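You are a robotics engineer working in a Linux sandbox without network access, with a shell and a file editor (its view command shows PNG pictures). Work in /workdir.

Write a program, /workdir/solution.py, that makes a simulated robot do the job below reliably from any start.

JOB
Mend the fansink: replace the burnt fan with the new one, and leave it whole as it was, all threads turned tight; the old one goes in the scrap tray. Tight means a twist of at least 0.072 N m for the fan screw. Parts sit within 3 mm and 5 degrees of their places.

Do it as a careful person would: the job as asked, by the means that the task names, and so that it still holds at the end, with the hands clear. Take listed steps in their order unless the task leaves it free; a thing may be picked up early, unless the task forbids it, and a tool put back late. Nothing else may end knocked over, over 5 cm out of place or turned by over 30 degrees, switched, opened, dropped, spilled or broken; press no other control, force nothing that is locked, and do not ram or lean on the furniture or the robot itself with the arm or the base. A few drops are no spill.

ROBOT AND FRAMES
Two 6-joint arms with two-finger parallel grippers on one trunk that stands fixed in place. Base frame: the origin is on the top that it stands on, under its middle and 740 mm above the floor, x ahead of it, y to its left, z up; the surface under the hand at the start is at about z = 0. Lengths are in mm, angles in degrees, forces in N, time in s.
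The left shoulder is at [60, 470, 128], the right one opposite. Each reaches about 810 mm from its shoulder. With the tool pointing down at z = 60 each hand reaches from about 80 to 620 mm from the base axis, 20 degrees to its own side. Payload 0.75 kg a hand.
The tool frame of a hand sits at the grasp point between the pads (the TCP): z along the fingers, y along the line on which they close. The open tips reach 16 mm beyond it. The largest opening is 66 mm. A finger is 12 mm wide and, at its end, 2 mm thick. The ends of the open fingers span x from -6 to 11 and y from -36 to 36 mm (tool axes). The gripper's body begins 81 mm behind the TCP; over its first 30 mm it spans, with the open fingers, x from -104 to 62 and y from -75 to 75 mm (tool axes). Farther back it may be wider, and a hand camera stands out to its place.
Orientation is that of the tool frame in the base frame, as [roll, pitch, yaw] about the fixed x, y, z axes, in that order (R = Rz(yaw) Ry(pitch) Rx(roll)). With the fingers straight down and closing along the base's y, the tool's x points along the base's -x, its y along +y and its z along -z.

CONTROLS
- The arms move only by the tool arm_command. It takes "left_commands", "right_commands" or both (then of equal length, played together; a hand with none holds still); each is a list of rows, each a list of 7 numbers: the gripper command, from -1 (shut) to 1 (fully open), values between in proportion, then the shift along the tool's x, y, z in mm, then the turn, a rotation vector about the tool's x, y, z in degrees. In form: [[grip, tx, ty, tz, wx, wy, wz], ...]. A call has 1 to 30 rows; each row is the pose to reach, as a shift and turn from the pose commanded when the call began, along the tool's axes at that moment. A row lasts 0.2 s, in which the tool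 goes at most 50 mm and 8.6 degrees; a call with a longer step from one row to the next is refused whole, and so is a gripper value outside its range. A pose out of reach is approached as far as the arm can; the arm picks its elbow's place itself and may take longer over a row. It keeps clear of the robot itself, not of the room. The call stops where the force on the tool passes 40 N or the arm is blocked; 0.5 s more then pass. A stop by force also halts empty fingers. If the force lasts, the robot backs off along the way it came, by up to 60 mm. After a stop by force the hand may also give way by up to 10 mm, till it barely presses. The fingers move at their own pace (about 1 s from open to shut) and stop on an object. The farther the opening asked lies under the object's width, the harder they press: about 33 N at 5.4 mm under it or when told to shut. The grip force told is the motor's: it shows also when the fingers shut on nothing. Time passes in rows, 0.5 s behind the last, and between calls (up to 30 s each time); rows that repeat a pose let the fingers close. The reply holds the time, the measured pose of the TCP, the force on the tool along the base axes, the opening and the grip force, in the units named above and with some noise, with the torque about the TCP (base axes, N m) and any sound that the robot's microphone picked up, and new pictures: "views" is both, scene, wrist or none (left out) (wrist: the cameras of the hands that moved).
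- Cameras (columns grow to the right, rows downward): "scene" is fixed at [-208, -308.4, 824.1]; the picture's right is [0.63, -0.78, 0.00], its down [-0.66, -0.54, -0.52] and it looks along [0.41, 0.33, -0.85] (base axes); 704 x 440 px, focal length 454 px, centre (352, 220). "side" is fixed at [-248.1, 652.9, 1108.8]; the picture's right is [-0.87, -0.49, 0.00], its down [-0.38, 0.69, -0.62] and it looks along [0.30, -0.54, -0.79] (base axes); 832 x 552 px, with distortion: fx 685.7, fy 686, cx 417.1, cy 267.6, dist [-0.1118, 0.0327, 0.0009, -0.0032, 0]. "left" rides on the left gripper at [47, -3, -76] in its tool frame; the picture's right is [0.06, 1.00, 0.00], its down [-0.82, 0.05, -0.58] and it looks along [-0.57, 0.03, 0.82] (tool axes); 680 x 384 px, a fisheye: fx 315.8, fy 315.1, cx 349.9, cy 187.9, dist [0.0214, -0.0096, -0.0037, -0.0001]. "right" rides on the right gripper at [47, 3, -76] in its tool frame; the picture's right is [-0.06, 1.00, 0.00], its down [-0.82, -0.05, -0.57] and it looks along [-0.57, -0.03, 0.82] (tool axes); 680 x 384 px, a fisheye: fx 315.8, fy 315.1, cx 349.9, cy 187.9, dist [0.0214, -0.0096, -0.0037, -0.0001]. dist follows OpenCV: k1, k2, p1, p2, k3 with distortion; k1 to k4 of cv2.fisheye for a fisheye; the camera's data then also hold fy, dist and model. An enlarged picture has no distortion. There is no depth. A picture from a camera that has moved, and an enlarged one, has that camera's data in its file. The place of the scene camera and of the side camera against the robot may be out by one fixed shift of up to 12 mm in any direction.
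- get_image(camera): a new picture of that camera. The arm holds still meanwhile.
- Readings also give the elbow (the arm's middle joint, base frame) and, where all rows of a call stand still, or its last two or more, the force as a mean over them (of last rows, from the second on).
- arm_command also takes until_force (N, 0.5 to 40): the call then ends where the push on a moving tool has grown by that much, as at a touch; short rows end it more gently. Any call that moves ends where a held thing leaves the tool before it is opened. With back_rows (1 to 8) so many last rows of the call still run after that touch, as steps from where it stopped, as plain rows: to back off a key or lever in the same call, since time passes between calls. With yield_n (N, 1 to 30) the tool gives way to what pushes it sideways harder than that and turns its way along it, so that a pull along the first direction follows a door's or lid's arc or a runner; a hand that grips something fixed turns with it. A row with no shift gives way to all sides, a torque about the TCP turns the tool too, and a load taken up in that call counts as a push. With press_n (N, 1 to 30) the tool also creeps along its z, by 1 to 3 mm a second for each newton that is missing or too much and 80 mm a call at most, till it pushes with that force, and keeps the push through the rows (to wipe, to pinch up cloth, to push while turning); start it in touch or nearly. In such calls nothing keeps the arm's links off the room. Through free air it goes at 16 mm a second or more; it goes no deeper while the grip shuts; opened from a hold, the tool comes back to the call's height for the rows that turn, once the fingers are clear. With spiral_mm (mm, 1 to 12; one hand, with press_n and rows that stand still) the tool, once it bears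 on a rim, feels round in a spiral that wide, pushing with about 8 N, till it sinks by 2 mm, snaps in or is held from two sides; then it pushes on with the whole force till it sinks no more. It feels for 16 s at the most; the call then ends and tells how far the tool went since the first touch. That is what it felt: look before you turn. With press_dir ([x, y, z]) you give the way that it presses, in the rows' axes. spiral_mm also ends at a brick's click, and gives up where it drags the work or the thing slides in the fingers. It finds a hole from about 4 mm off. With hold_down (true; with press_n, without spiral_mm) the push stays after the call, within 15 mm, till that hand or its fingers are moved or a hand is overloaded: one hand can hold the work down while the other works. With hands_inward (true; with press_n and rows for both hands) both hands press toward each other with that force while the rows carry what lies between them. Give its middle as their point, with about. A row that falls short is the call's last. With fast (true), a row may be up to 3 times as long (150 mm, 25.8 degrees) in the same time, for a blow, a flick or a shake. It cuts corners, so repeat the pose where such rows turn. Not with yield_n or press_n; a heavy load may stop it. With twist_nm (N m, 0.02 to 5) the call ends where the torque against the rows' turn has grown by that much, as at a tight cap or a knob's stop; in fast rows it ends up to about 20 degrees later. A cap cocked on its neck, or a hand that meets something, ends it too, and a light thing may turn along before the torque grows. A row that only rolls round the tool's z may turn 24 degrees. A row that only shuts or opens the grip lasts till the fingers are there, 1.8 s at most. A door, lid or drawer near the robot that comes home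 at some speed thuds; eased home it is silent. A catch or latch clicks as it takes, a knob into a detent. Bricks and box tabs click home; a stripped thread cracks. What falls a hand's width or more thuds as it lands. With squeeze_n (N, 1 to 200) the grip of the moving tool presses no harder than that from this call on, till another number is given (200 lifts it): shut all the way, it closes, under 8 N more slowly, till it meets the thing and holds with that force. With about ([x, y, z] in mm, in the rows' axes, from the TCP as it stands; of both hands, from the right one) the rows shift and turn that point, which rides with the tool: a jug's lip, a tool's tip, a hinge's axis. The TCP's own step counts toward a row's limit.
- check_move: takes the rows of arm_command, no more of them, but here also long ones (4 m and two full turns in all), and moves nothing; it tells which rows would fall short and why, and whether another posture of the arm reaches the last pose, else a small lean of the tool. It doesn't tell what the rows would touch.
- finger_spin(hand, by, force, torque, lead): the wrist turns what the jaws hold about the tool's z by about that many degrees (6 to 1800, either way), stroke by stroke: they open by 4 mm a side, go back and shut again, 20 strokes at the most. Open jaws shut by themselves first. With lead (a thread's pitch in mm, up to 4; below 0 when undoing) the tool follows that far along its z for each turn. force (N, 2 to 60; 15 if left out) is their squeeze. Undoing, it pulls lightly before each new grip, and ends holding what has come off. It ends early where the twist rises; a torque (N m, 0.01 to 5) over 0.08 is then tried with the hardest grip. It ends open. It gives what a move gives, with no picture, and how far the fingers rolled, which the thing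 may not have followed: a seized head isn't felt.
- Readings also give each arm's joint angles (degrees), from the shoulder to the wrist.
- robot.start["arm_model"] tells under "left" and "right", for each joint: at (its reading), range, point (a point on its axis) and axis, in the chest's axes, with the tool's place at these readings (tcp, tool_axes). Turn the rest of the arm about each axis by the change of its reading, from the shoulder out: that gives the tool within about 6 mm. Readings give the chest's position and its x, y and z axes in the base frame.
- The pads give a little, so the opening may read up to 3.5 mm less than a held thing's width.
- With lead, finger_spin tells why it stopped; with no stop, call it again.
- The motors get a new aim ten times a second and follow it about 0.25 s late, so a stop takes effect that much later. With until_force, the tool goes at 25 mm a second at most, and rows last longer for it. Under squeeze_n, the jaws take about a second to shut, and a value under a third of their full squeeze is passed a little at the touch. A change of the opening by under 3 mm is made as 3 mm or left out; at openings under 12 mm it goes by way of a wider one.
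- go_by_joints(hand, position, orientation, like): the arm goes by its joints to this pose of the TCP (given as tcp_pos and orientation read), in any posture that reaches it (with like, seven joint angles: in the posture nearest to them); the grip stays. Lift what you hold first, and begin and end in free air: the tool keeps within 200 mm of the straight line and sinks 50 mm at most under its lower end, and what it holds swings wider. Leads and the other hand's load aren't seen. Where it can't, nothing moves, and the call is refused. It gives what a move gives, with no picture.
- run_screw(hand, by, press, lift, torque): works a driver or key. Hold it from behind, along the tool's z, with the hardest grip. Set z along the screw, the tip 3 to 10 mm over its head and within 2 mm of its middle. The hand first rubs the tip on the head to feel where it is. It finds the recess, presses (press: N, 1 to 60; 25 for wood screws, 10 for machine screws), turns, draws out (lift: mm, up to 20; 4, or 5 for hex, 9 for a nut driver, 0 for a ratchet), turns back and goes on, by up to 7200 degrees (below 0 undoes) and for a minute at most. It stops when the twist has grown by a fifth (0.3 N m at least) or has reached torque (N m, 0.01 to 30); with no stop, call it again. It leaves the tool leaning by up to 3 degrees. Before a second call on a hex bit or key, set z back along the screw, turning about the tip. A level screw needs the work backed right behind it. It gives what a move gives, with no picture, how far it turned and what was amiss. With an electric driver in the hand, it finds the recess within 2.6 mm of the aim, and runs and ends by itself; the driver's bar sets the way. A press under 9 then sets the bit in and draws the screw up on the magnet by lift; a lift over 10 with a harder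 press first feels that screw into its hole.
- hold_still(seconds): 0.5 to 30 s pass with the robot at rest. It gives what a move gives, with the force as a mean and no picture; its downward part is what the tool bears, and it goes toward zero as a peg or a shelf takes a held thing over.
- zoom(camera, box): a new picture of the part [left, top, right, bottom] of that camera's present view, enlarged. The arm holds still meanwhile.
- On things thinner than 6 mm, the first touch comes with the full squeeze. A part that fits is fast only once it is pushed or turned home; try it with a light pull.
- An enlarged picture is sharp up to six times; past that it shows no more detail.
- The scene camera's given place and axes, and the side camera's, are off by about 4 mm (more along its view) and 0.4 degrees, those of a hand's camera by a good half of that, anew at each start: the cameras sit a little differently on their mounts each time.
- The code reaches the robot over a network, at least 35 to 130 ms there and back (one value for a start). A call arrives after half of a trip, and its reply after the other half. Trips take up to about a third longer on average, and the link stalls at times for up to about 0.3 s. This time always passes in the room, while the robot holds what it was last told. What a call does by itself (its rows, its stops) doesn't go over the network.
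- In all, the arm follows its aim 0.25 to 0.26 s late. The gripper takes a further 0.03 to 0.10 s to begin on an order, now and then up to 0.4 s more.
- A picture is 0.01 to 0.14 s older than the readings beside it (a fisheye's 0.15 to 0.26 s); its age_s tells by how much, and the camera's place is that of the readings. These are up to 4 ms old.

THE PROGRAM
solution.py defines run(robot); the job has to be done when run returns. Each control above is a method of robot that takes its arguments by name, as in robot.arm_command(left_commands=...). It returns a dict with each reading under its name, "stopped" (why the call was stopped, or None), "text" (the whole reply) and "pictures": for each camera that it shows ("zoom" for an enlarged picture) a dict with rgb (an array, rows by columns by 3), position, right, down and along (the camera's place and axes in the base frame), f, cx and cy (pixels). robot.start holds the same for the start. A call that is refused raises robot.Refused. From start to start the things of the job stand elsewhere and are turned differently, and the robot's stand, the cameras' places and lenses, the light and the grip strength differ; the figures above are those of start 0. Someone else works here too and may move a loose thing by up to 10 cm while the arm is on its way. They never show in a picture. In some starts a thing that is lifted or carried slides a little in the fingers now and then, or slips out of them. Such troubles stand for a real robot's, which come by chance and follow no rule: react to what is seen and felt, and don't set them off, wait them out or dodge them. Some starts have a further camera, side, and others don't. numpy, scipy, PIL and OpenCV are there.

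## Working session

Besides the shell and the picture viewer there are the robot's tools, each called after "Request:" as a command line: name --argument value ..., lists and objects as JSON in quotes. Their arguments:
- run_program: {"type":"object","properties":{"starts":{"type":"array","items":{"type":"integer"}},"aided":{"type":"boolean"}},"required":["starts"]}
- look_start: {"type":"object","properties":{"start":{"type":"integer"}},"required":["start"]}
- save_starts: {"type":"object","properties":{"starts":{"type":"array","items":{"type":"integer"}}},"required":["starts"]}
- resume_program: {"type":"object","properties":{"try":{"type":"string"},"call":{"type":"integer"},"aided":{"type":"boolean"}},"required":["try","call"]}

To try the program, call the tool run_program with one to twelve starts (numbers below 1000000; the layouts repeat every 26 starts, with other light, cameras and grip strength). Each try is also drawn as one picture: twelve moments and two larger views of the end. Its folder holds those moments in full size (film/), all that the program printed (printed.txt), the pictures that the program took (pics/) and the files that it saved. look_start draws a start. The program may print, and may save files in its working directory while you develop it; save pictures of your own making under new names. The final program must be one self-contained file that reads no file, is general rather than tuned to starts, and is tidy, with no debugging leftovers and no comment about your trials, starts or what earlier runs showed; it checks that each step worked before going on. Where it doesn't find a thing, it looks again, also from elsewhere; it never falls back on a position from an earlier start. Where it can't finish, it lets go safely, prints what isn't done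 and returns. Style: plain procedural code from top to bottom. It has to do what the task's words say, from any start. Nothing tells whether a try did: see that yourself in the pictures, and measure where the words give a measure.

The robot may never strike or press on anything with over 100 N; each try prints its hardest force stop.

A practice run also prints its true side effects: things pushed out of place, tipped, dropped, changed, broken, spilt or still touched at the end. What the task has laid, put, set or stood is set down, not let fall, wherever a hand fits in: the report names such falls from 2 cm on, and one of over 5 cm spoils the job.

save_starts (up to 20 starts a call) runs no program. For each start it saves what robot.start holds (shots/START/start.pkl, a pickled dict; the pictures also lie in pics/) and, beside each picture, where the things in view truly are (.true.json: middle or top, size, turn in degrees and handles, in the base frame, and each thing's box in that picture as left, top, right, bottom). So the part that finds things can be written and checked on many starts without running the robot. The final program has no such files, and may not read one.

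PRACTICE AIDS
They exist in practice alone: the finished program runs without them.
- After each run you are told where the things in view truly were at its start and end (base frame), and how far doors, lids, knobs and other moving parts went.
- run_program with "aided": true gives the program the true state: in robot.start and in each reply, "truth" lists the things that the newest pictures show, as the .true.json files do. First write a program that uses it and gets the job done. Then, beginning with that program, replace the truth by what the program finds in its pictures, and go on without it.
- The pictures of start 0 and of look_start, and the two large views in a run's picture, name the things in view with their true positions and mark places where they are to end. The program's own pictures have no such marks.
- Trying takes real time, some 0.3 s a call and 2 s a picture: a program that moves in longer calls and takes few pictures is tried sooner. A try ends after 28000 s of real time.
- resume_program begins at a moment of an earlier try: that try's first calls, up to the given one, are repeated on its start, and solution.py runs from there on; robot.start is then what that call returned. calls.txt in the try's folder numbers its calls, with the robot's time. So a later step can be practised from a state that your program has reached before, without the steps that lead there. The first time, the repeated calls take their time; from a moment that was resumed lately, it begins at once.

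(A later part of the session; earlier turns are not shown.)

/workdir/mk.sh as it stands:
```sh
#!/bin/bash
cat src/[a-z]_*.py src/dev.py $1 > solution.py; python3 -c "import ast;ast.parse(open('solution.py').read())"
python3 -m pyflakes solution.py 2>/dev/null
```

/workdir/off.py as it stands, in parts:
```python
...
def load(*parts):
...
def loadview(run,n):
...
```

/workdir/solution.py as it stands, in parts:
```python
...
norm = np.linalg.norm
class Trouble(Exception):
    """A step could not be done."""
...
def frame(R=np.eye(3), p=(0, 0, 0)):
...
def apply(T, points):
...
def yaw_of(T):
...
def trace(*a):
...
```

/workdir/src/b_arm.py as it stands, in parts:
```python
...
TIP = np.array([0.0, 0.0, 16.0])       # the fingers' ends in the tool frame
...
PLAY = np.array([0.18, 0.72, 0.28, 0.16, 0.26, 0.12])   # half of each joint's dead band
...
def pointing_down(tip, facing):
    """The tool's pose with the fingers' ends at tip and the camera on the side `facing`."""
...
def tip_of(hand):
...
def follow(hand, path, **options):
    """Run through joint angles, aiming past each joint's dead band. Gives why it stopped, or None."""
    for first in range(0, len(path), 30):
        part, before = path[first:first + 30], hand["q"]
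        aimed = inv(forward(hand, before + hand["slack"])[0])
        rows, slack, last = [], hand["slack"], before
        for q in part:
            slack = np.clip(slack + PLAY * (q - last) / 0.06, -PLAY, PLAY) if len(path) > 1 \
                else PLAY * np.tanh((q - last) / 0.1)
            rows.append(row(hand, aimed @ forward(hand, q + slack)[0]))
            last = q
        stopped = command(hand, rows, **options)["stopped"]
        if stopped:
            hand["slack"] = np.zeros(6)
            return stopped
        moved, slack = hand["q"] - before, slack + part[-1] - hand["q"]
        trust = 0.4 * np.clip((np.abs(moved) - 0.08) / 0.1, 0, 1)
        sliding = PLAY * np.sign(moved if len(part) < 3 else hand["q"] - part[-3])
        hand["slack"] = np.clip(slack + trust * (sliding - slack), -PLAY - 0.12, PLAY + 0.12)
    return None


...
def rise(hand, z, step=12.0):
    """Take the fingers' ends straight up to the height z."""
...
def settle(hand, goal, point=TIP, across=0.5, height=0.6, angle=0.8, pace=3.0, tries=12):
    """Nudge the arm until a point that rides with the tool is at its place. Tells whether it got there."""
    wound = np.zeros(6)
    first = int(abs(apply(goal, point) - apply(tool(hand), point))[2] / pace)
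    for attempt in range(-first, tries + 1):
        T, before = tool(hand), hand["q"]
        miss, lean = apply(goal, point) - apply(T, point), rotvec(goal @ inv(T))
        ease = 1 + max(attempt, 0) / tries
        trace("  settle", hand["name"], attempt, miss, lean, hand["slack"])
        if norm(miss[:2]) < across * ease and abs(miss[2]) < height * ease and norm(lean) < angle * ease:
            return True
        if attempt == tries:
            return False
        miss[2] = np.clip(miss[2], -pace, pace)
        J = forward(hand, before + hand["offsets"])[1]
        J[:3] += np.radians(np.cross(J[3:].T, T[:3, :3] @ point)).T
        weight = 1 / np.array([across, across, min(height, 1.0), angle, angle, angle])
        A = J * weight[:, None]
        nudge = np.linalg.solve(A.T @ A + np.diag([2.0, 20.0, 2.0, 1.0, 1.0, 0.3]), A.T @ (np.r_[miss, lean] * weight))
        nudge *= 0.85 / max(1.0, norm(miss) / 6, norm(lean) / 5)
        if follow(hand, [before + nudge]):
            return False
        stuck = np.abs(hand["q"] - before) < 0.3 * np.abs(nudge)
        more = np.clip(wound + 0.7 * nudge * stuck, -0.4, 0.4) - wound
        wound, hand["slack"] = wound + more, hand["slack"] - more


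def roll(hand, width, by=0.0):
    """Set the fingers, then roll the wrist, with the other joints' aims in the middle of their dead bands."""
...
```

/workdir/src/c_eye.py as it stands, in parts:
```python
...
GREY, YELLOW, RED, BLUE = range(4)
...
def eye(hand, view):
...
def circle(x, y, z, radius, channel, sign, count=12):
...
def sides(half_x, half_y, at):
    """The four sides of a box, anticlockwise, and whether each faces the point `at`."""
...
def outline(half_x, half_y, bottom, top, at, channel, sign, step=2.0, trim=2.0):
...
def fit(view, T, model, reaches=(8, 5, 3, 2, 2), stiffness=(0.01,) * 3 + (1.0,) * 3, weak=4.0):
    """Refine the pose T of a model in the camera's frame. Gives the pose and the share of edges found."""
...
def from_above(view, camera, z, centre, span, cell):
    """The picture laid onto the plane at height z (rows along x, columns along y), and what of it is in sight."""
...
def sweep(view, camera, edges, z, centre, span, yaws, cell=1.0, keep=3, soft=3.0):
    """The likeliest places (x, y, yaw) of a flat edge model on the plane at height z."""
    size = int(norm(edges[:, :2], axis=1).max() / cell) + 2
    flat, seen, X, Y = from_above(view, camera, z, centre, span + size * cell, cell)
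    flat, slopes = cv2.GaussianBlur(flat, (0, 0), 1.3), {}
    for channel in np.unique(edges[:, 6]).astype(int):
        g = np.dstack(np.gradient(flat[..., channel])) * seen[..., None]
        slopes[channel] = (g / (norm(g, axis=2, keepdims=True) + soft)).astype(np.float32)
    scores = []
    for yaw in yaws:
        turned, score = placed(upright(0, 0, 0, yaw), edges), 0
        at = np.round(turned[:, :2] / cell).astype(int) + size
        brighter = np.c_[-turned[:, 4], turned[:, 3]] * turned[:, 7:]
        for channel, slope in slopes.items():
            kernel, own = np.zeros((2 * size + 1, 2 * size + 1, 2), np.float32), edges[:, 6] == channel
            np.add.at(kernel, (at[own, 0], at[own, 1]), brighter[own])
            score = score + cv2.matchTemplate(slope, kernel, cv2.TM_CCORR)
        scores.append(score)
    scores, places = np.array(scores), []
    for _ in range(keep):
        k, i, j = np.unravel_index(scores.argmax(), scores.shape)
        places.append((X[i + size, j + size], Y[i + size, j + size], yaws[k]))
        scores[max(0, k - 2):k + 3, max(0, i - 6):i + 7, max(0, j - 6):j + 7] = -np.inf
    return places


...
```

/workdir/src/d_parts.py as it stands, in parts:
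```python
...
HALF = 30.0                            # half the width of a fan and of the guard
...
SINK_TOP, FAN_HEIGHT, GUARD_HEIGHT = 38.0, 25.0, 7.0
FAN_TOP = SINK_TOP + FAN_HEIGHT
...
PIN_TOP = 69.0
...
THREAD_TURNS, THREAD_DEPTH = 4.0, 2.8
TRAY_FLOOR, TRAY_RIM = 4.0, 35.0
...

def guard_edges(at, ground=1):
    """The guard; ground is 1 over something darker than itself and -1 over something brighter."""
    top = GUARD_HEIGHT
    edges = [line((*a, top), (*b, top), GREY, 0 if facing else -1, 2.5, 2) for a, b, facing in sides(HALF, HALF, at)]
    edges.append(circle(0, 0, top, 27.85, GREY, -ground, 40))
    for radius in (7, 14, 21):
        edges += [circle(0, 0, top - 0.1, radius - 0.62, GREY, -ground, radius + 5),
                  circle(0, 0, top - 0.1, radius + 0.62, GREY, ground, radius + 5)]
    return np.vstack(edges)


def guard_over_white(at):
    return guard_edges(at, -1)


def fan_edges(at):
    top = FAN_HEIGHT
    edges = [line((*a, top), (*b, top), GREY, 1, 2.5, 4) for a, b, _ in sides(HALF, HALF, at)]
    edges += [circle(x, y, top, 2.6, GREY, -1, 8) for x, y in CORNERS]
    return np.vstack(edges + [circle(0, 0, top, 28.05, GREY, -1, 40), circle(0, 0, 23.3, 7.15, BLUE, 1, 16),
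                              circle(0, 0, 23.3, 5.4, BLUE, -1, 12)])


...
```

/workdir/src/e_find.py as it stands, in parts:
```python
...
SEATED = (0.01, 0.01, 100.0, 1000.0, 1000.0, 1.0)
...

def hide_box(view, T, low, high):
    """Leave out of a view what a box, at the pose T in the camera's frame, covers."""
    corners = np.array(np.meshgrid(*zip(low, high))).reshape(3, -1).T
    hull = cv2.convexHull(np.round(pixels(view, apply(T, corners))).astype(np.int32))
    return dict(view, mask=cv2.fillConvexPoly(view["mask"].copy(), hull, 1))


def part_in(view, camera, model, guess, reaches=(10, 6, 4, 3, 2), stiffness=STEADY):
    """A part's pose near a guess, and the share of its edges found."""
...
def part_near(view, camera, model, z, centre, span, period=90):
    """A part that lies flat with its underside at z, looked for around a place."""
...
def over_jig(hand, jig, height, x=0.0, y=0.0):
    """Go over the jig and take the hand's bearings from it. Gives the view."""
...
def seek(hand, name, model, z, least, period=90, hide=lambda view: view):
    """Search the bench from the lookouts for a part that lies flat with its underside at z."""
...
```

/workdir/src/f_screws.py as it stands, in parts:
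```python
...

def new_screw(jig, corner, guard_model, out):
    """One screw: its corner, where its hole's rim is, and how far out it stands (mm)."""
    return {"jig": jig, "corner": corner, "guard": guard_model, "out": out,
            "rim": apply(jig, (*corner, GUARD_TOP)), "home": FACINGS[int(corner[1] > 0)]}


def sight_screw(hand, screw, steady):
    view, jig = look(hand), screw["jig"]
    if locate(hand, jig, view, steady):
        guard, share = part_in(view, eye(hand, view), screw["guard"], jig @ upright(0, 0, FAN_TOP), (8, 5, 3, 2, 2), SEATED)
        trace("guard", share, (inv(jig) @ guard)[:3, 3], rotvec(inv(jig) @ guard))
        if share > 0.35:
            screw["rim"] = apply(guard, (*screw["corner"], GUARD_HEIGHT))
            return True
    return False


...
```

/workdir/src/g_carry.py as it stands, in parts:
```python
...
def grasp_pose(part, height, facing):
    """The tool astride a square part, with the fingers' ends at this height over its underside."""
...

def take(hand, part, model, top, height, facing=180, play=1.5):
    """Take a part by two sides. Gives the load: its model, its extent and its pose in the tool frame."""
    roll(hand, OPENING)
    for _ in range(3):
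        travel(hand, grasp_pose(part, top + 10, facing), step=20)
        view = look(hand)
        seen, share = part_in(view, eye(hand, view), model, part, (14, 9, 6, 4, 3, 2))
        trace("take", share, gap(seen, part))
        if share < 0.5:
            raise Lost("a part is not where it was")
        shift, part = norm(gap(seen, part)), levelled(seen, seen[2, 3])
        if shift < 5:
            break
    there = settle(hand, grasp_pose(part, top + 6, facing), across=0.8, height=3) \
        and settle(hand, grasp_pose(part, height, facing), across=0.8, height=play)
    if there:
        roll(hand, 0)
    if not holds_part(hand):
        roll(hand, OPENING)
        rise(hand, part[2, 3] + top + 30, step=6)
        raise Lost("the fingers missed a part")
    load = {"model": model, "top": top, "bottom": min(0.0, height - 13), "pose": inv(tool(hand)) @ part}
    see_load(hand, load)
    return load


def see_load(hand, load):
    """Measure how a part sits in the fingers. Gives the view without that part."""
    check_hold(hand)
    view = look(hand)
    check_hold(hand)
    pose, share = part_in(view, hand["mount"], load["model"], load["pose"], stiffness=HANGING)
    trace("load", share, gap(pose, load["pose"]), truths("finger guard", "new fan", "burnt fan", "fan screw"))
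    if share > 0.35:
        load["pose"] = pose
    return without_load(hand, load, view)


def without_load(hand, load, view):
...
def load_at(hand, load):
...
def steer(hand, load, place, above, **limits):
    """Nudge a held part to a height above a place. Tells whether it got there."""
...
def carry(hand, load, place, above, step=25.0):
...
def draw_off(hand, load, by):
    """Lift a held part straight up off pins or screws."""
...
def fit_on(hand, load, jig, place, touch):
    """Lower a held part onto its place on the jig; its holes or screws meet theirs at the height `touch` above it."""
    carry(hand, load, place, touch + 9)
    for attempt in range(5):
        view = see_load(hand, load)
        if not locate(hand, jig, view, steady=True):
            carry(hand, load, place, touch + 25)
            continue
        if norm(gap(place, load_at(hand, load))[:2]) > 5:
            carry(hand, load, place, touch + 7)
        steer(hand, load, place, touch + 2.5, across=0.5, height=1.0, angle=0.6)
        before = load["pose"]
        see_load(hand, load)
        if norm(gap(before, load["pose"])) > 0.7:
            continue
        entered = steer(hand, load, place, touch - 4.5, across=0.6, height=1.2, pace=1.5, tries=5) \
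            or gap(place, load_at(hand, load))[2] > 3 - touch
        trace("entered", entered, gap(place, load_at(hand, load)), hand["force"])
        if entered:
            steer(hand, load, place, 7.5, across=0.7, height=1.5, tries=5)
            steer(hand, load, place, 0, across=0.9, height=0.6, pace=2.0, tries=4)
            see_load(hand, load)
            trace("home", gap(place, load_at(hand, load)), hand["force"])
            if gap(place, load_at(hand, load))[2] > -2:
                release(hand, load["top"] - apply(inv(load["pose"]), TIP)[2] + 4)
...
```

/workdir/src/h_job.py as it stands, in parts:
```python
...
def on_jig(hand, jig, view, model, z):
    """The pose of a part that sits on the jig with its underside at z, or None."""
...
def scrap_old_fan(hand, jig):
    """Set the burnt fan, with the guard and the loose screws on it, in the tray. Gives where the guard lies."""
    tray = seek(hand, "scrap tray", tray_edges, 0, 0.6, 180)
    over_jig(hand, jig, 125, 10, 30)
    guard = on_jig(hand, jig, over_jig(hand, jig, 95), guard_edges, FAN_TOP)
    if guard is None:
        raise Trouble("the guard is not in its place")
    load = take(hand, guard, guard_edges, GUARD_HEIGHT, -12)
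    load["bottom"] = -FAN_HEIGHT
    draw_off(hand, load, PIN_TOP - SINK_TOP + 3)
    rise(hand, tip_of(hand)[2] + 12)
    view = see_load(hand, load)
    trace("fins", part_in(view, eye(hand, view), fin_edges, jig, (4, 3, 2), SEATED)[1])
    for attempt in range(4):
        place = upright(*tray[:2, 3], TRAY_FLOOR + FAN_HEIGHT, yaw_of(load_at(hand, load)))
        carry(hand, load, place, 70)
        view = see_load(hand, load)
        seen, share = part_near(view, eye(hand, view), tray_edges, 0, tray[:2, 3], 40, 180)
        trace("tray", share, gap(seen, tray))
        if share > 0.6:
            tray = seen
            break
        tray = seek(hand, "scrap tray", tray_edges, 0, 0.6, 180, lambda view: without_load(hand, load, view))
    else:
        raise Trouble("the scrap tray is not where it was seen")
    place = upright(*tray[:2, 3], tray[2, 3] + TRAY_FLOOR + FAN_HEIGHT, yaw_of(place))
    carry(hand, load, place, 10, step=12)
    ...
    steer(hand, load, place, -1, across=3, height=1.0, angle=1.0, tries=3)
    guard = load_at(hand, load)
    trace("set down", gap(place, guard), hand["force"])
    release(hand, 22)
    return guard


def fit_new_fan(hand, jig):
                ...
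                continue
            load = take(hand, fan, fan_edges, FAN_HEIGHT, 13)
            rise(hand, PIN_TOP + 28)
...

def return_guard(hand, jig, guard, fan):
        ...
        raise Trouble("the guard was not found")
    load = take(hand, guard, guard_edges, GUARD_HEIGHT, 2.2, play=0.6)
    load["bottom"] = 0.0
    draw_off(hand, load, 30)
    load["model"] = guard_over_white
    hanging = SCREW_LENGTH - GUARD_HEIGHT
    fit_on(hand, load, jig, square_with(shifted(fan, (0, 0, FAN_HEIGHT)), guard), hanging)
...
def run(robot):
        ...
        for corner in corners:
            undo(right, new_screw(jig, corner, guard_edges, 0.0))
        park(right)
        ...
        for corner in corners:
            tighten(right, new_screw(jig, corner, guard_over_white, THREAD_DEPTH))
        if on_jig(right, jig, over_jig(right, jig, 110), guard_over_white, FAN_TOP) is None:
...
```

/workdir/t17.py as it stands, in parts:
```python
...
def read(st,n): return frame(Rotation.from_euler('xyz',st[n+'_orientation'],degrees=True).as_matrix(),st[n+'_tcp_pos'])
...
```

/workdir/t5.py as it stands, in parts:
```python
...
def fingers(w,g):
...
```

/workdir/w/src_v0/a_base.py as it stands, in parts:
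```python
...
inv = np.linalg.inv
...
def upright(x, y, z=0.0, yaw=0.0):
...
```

View /workdir/w/a.png

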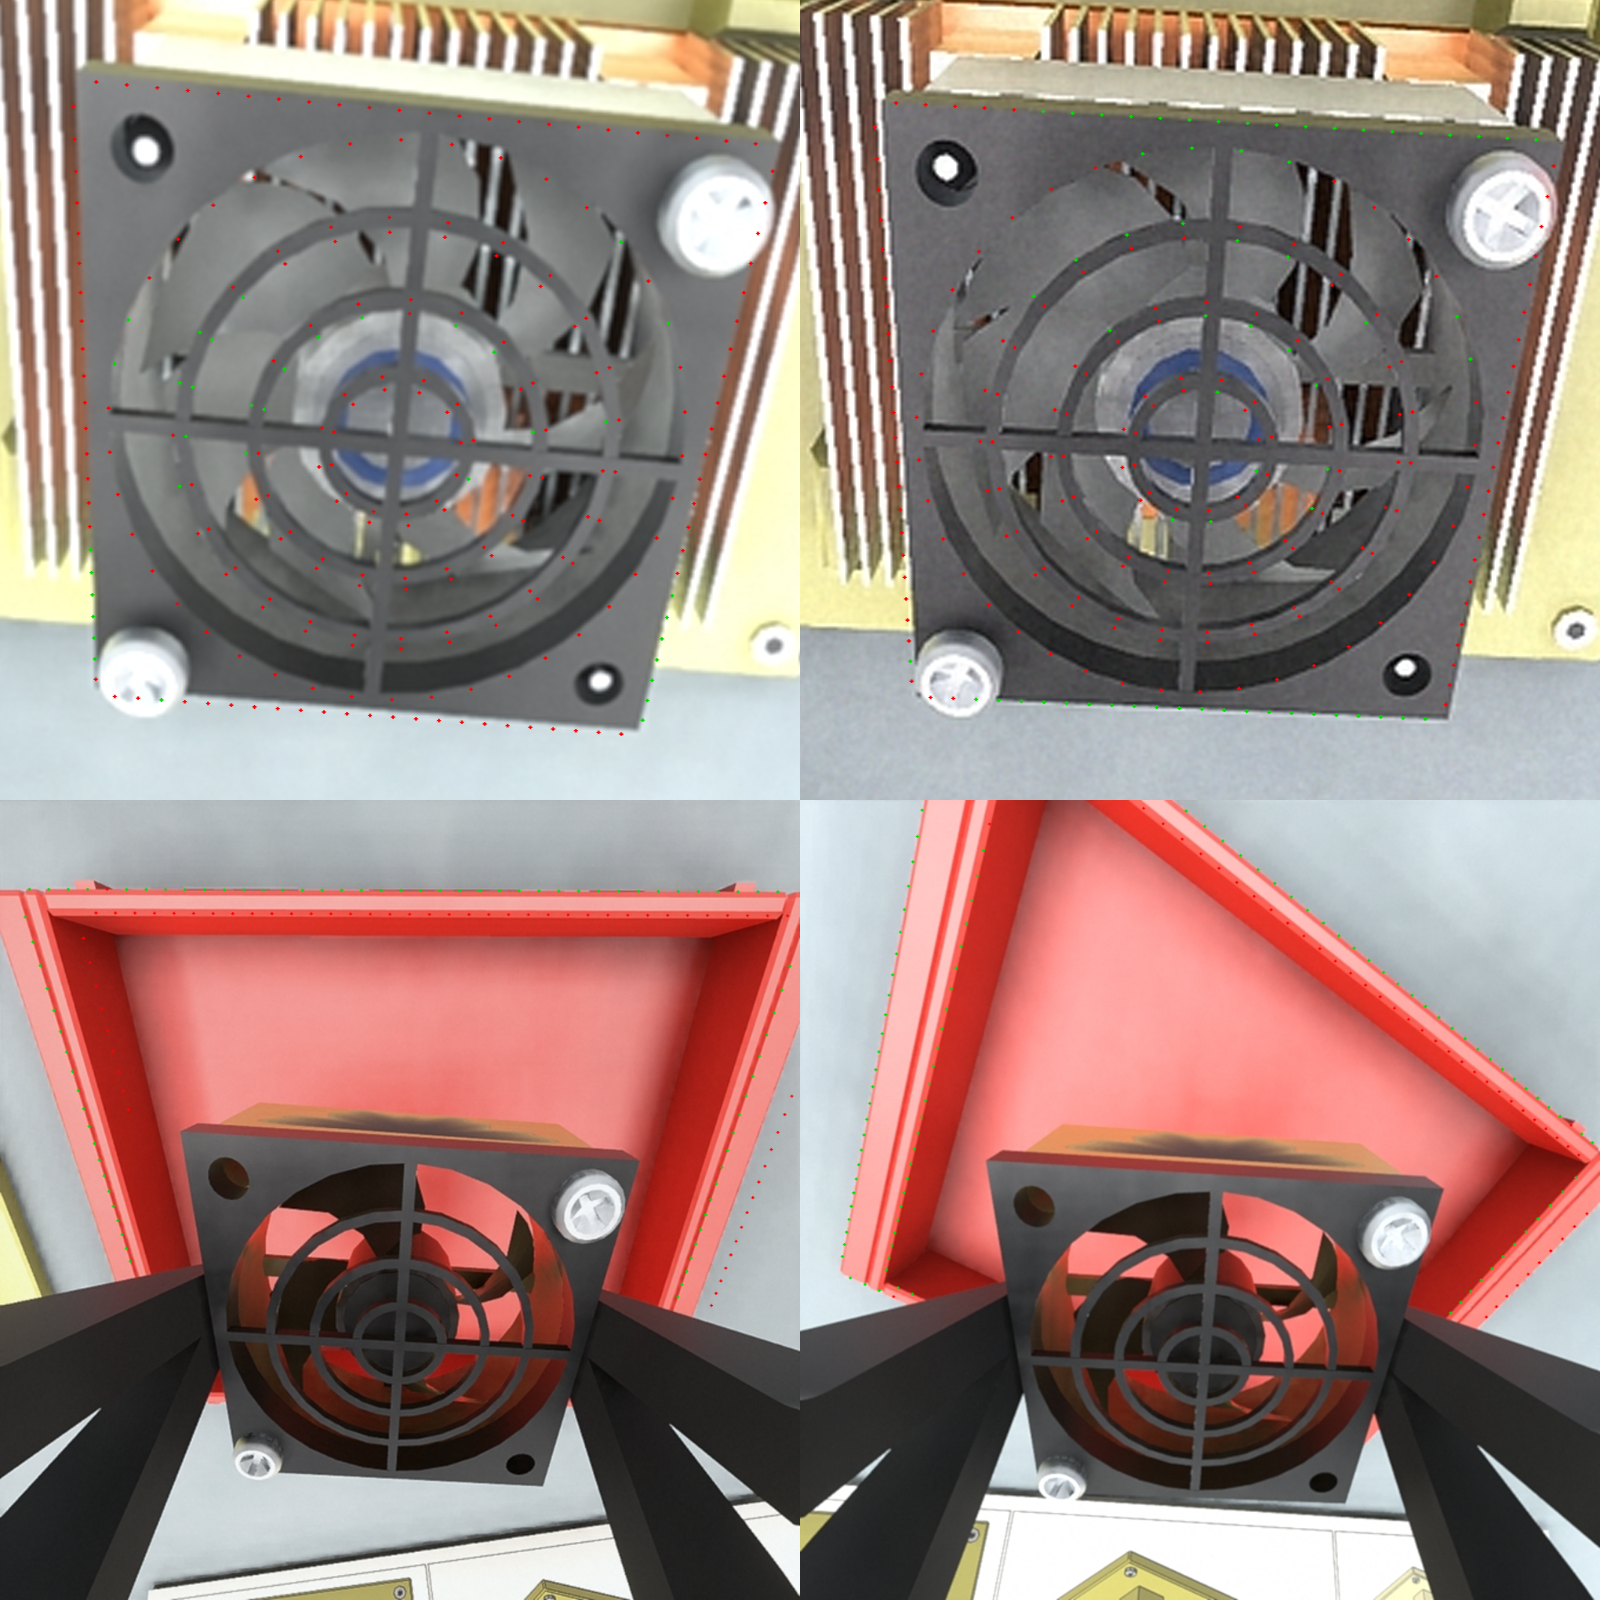

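```bash
cd /workdir && cat > t28.py <<'EOF'
from off import *
import re
def g0(at,ground): return guard_edges(at,ground)
def g1(at,ground,rings=True,sign=0,bore=True):
    top=GUARD_HEIGHT
    edges=[outline(HALF,HALF,0,top,at,GREY,-1,2.0,2)]
    if bore: edges.append(circle(0,0,top,27.85,GREY,0,36))
    if rings:
      for radius in (7,14,21):
        edges+=[circle(0,0,top-0.1,radius-0.62,GREY,-ground*sign,radius),circle(0,0,top-0.1,radius+0.62,GREY,ground*sign,radius)]
    return np.vstack(edges)
M={'old':g0,'outl+rings0':g1,'outl+ringsS':lambda at,g:g1(at,g,True,1),'outl+bore':lambda at,g:g1(at,g,False),'outl':lambda at,g:g1(at,g,False,0,False)}
res={}
for run in sorted(glob.glob('runs/019_start*'))+['runs/018_start8']:
    jig=pickle.load(open(run+'/s1.pkl','rb'))[2] if '019' in run else pickle.load(open('runs/016_start8/state.pkl','rb'))[2]
    L=open(run+'/log.txt').read().split('\n'); n=None; white='018' in run
    for i,l in enumerate(L):
        if l.startswith('SAVE s3'): white=True
        if l.startswith('look'): n=int(l.split()[1])
        if (l.startswith('on jig guard') or (l.startswith('guard') and '] [' in l) or ('018' in run and l.startswith('locate') and n<45 and n%2)):
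            v,h=loadview(run,n); h['sightings']=[]; 
            T,s=fit(v,inv(eye(h,v))@jig,plate_edges,(20,12,8,5,3,2,2)); cam=jig@inv(T)
            if s<.9: continue
            for k,m in M.items():
                G,sg=part_in(v,cam,lambda at:m(at,-1 if white else 1),jig@upright(0,0,FAN_TOP))
                res.setdefault((white,k),[]).append([sg,*(inv(jig)@G)[:3,3]-[0,0,63]])
for k in sorted(res):
    r=np.array(res[k]); print(k,len(r),'share min %.2f med %.2f'%(r[:,0].min(),np.median(r[:,0])),'mean',r[:,1:].mean(0),'std',r[:,1:].std(0),'max',abs(r[:,1:]).max(0))
EOF
python3 t28.py
```

```text
(False, 'old') 37 share min 0.59 med 0.71 mean [-0.32 -0.02 -0.05] std [0.31 0.35 0.16] max [1.22 0.75 0.52]
(False, 'outl') 37 share min 0.53 med 0.79 mean [-0.32 -0.07  0.05] std [0.48 0.48 0.8 ] max [1.6  1.04 3.48]
(False, 'outl+bore') 37 share min 0.61 med 0.78 mean [-0.23 -0.03 -0.15] std [0.37 0.36 0.28] max [1.19 0.77 0.77]
(False, 'outl+rings0') 37 share min 0.61 med 0.74 mean [-0.26 -0.02 -0.13] std [0.33 0.34 0.22] max [1.19 0.77 0.72]
(False, 'outl+ringsS') 37 share min 0.58 med 0.72 mean [-0.26 -0.02 -0.13] std [0.33 0.34 0.22] max [1.19 0.77 0.74]
(True, 'old') 14 share min 0.38 med 0.52 mean [-0.38  0.54  0.64] std [0.73 0.62 0.97] max [1.83 1.53 2.41]
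(True, 'outl') 14 share min 0.64 med 0.78 mean [-0.    0.25  0.04] std [0.34 0.66 0.51] max [0.72 1.35 1.13]
(True, 'outl+bore') 14 share min 0.61 med 0.80 mean [0.   0.34 0.04] std [0.34 0.52 0.46] max [0.72 1.36 1.  ]
(True, 'outl+rings0') 14 share min 0.62 med 0.73 mean [ 0.01  0.27 -0.02] std [0.33 0.58 0.27] max [0.71 1.35 0.59]
(True, 'outl+ringsS') 14 share min 0.55 med 0.65 mean [ 0.01  0.28 -0.03] std [0.33 0.58 0.31] max [0.71 1.36 0.67]
```

```bash
cd /workdir && python3 - <<'EOF'
def sub(p,a,b,c=1):
    s=open(p).read(); assert a in s,(p,a); open(p,'w').write(s.replace(a,b) if c==0 else s.replace(a,b,c))
s=open('src/d_parts.py').read()
a=s.index('def guard_edges'); b=s.index('def fan_edges')
s=s[:a]+'''def guard_edges(at):
    top = GUARD_HEIGHT
    edges = [outline(HALF, HALF, 0, top, at, GREY, -1), circle(0, 0, top, 27.85, GREY, 0, 36)]
    return np.vstack(edges + [circle(0, 0, top - 0.1, radius + side, GREY, 0, radius)
                              for radius in (7, 14, 21) for side in (-0.62, 0.62)])


'''+s[b:]
open('src/d_parts.py','w').write(s)
# sweep must cope with edges of either sign
sub('src/c_eye.py','''    size = int(norm(edges[:, :2], axis=1).max() / cell) + 2
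''','''    edges = edges[edges[:, 7] != 0]
    size = int(norm(edges[:, :2], axis=1).max() / cell) + 2
''')
sub('src/f_screws.py','def new_screw(jig, corner, guard_model, out):','def new_screw(jig, corner, out):')
sub('src/f_screws.py','"guard": guard_model, ','')
sub('src/f_screws.py','screw["guard"]','guard_edges')
sub('src/f_screws.py','if share > 0.35:','if share > 0.45:')
sub('src/h_job.py','new_screw(jig, corner, guard_edges, 0.0)','new_screw(jig, corner, 0.0)')
sub('src/h_job.py','new_screw(jig, corner, guard_over_white, THREAD_DEPTH)','new_screw(jig, corner, THREAD_DEPTH)')
sub('src/h_job.py','    load["model"] = guard_over_white\n','')
sub('src/h_job.py','guard_over_white','guard_edges',0)
sub('src/b_arm.py','else PLAY * np.tanh((q - last) / 0.1)','else PLAY * np.tanh((q - last) / np.where((q - last) * slack > 0, 0.04, 0.1))')
sub('src/b_arm.py','''        A = J * weight[:, None]
        nudge = np.linalg.solve(A.T @ A + np.diag([2.0, 20.0, 2.0, 1.0, 1.0, 0.3]), A.T @ (np.r_[miss, lean] * weight))
''','''        A, cost = J * weight[:, None], np.array([1.0, 0.5, 0.5, 0.3, 0.5, 0.3])
        wanted = A.T @ (np.r_[miss, lean] * weight)
        nudge = np.linalg.solve(A.T @ A + np.diag(cost), wanted)
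        if norm(lean) < angle * ease:          # reversing a joint with much play is what costs accuracy
            cost = cost + (nudge * hand["slack"] < 0) * 40 * PLAY ** 2
            nudge = np.linalg.solve(A.T @ A + np.diag(cost), wanted)
''')
sub('src/g_carry.py','''def take(hand, part, model, top, height, facing=180, play=1.5):
    """Take a part by two sides. Gives the load: its model, its extent and its pose in the tool frame."""''','''def take(hand, part, model, extent, height, facing=180, play=1.5):
    """Take a part by two sides. Gives the load: its model, its extent in z and its pose in the tool frame."""
    bottom, top = extent''')
sub('src/g_carry.py','''    there = settle(hand, grasp_pose(part, top + 6, facing), across=0.8, height=3) \\
        and settle(hand, grasp_pose(part, height, facing), across=0.8, height=play)
    if there:
        roll(hand, 0)
''','''    for z, room in ((top + 6, 3.0), (height, play)):
        goal = grasp_pose(part, z, facing)
        settle(hand, goal, across=0.9, height=room, angle=1.0)
        miss = apply(goal, TIP) - tip_of(hand)
        if norm(miss[:2]) > 2.5 or abs(miss[2]) > 2 * room:
            break
    else:
        roll(hand, 0)
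''')
sub('src/g_carry.py','"bottom": min(0.0, height - 13)','"bottom": bottom')
sub('src/g_carry.py','''    """Measure how a part sits in the fingers. Gives the view without that part."""''','''    """Measure how a part sits in the fingers. Gives the view."""''')
sub('src/g_carry.py','''        load["pose"] = pose
    return without_load(hand, load, view)''','''        load["pose"] = pose
    return view''')
sub('src/g_carry.py','''        view = see_load(hand, load)
        if not locate''','''        view = without_load(hand, load, see_load(hand, load))
        if not locate''')
sub('src/e_find.py','''def hide_box(''','''def is_red(flat):
    return flat[..., RED] > 0.12 * flat[..., GREY] + 8


def tray_is_at(view, camera, tray):
    """Whether what shows of the tray is red, and what shows around it is not."""
    flat, seen, X, Y = from_above(view, camera, TRAY_RIM, tray[:2, 3], 130, 2.0)
    x, y = np.abs(apply(inv(tray), np.dstack([X, Y, 0 * X]))[..., :2]).transpose(2, 0, 1)
    beyond, red = np.maximum(x - 88, y - 64), is_red(flat)
    inside, outside = seen & (beyond < -10), seen & (beyond > 10) & (beyond < 30)
    trace("tray is at", inside.sum(), outside.sum(), float(red[inside].mean()), float(red[outside].mean()))
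    return inside.sum() > 500 and red[inside].mean() > 0.95 and red[outside].sum() <= 0.1 * outside.sum()


def hide_box(''')
s=open('src/h_job.py').read()
a=s.index('    tray = seek(hand, "scrap tray", tray_edges, 0, 0.6, 180)\n'); b=s.index('    guard = load_at(hand, load)\n')
s=s[:a]+'''    over_jig(hand, jig, 125, 10, 30)
    tray = seek(hand, "scrap tray", tray_edges, 0, 0.7, 180)
    guard = on_jig(hand, jig, over_jig(hand, jig, 95), guard_edges, FAN_TOP)
    if guard is None:
        raise Trouble("the guard is not in its place")
    load = take(hand, guard, guard_edges, (-FAN_HEIGHT, GUARD_HEIGHT), -12)
    draw_off(hand, load, PIN_TOP - SINK_TOP + 3)
    rise(hand, tip_of(hand)[2] + 12)
    view = see_load(hand, load)
    trace("fins", part_in(view, eye(hand, view), fin_edges, load_at(hand, load) @ upright(0, 0, -FAN_TOP), (4, 3, 2), SEATED)[1])
    for attempt in range(4):
        place = upright(*tray[:2, 3], TRAY_FLOOR + FAN_HEIGHT, yaw_of(load_at(hand, load)))
        carry(hand, load, place, 70)
        view = without_load(hand, load, see_load(hand, load))
        if tray_is_at(view, eye(hand, view), tray):
            break
        tray = seek(hand, "scrap tray", tray_edges, 0, 0.7, 180, lambda view: without_load(hand, load, view))
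    else:
        raise Trouble("the scrap tray is not where it was seen")
    carry(hand, load, place, 10, step=12)
    see_load(hand, load)
    steer(hand, load, place, -2, across=3, height=1.0, angle=1.0, tries=3)
'''+s[b:]
s=s.replace('fan_edges, FAN_HEIGHT, 13)','fan_edges, (0, FAN_HEIGHT), 13)').replace('guard_edges, GUARD_HEIGHT, 2.2, play=0.6)\n    load["bottom"] = 0.0','guard_edges, (0, GUARD_HEIGHT), 2.2, play=0.6)')
open('src/h_job.py','w').write(s)
EOF
cat >> mk.sh <<'EOF'
python3 - <<'PY'
import ast,builtins
src=open('/workdir/solution.py').read(); t=ast.parse(src)
defined={n.name for n in ast.walk(t) if isinstance(n,(ast.FunctionDef,ast.ClassDef,ast.ExceptHandler))}|{n.id for n in ast.walk(t) if isinstance(n,ast.Name) and isinstance(n.ctx,ast.Store)}|{a.arg for n in ast.walk(t) if isinstance(n,ast.arguments) for a in n.args+[x for x in (n.vararg,n.kwarg) if x]}|set(dir(builtins))|{'np','cv2','Rotation','pickle'}
used={n.id for n in ast.walk(t) if isinstance(n,ast.Name) and isinstance(n.ctx,ast.Load)}
print('undefined',used-defined,'unused',[n.name for n in t.body if isinstance(n,ast.FunctionDef) and n.name not in used])
PY
EOF
sed -i '/pyflakes/d' mk.sh; ./mk.sh; cat > t29.py <<'EOF'
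from off import *
for run in sorted(glob.glob('runs/019_start*')):
    L=open(run+'/log.txt').read().split('\n')
    for l in L:
        if l.startswith('look'): n=int(l.split()[1])
        if l.startswith('seek scrap'): a=l.replace('[',' ').replace(']',' ').split(); tray=upright(float(a[4]),float(a[5]),0,float(a[7]))
        if l.startswith('tray'):
            v,h=loadview(run,n); held=inv(pointing_down((0,0,0),180))@upright(-2,0,12)
            m=hide_box(v,inv(h['mount'])@held,(-33,-33,-26),(33,33,11))
            print(run,n,tray_is_at(m,eye(h,v),tray))
        if l.startswith('guard 0') and '] [' not in l:
            v,h=loadview(run,n); a=l.replace('[',' ').replace(']',' ').split()
            G,s=part_near(v,eye(h,v),guard_edges,29,(float(a[2])+12,float(a[3])-20),40); print('   guard',s,G[:3,3],l)
EOF
python3 t29.py | paste -sd' ' | sed 's/tray is at/\n/g'
```

```text
undefined set() unused ['tilt_of', 'run']

 1302 671 0.8732718894009217 0.5007451564828614 runs/019_start0 20 False 
 1370 508 1.0 0.0 runs/019_start0 22 True    guard 0.4067796610169492 [131.11 237.23  27.53] guard 0.89 [133.12 237.23  27.6 ] 
 1194 591 0.9891122278056952 0.005076142131979695 runs/019_start1 20 True    guard 0.4449152542372881 [ 91.45 215.57  27.53] guard 0.87 [ 93.71 215.78  27.57] 
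 1241 640 0.7058823529411765 0.0 runs/019_start2 20 False 
 1348 735 0.9955489614243324 0.15918367346938775 runs/019_start3 21 False    guard 0.4915254237288136 [ 15.53 179.69  28.7 ] guard 0.91 [ 18.02 179.85  28.7 ] 
 1186 545 0.9747048903878583 0.1926605504587156 runs/019_start4 21 False 
 1263 341 1.0 0.0967741935483871 runs/019_start4 23 True 
 1203 406 1.0 0.11083743842364532 runs/019_start4 25 False 
 1209 394 1.0 0.08883248730964467 runs/019_start4 27 True 
 1306 620 1.0 0.008064516129032258 runs/019_start6 22 True    guard 0.4703389830508475 [ 57.6  198.57  29.58] guard 0.93 [ 59.91 198.58  29.6 ]
```

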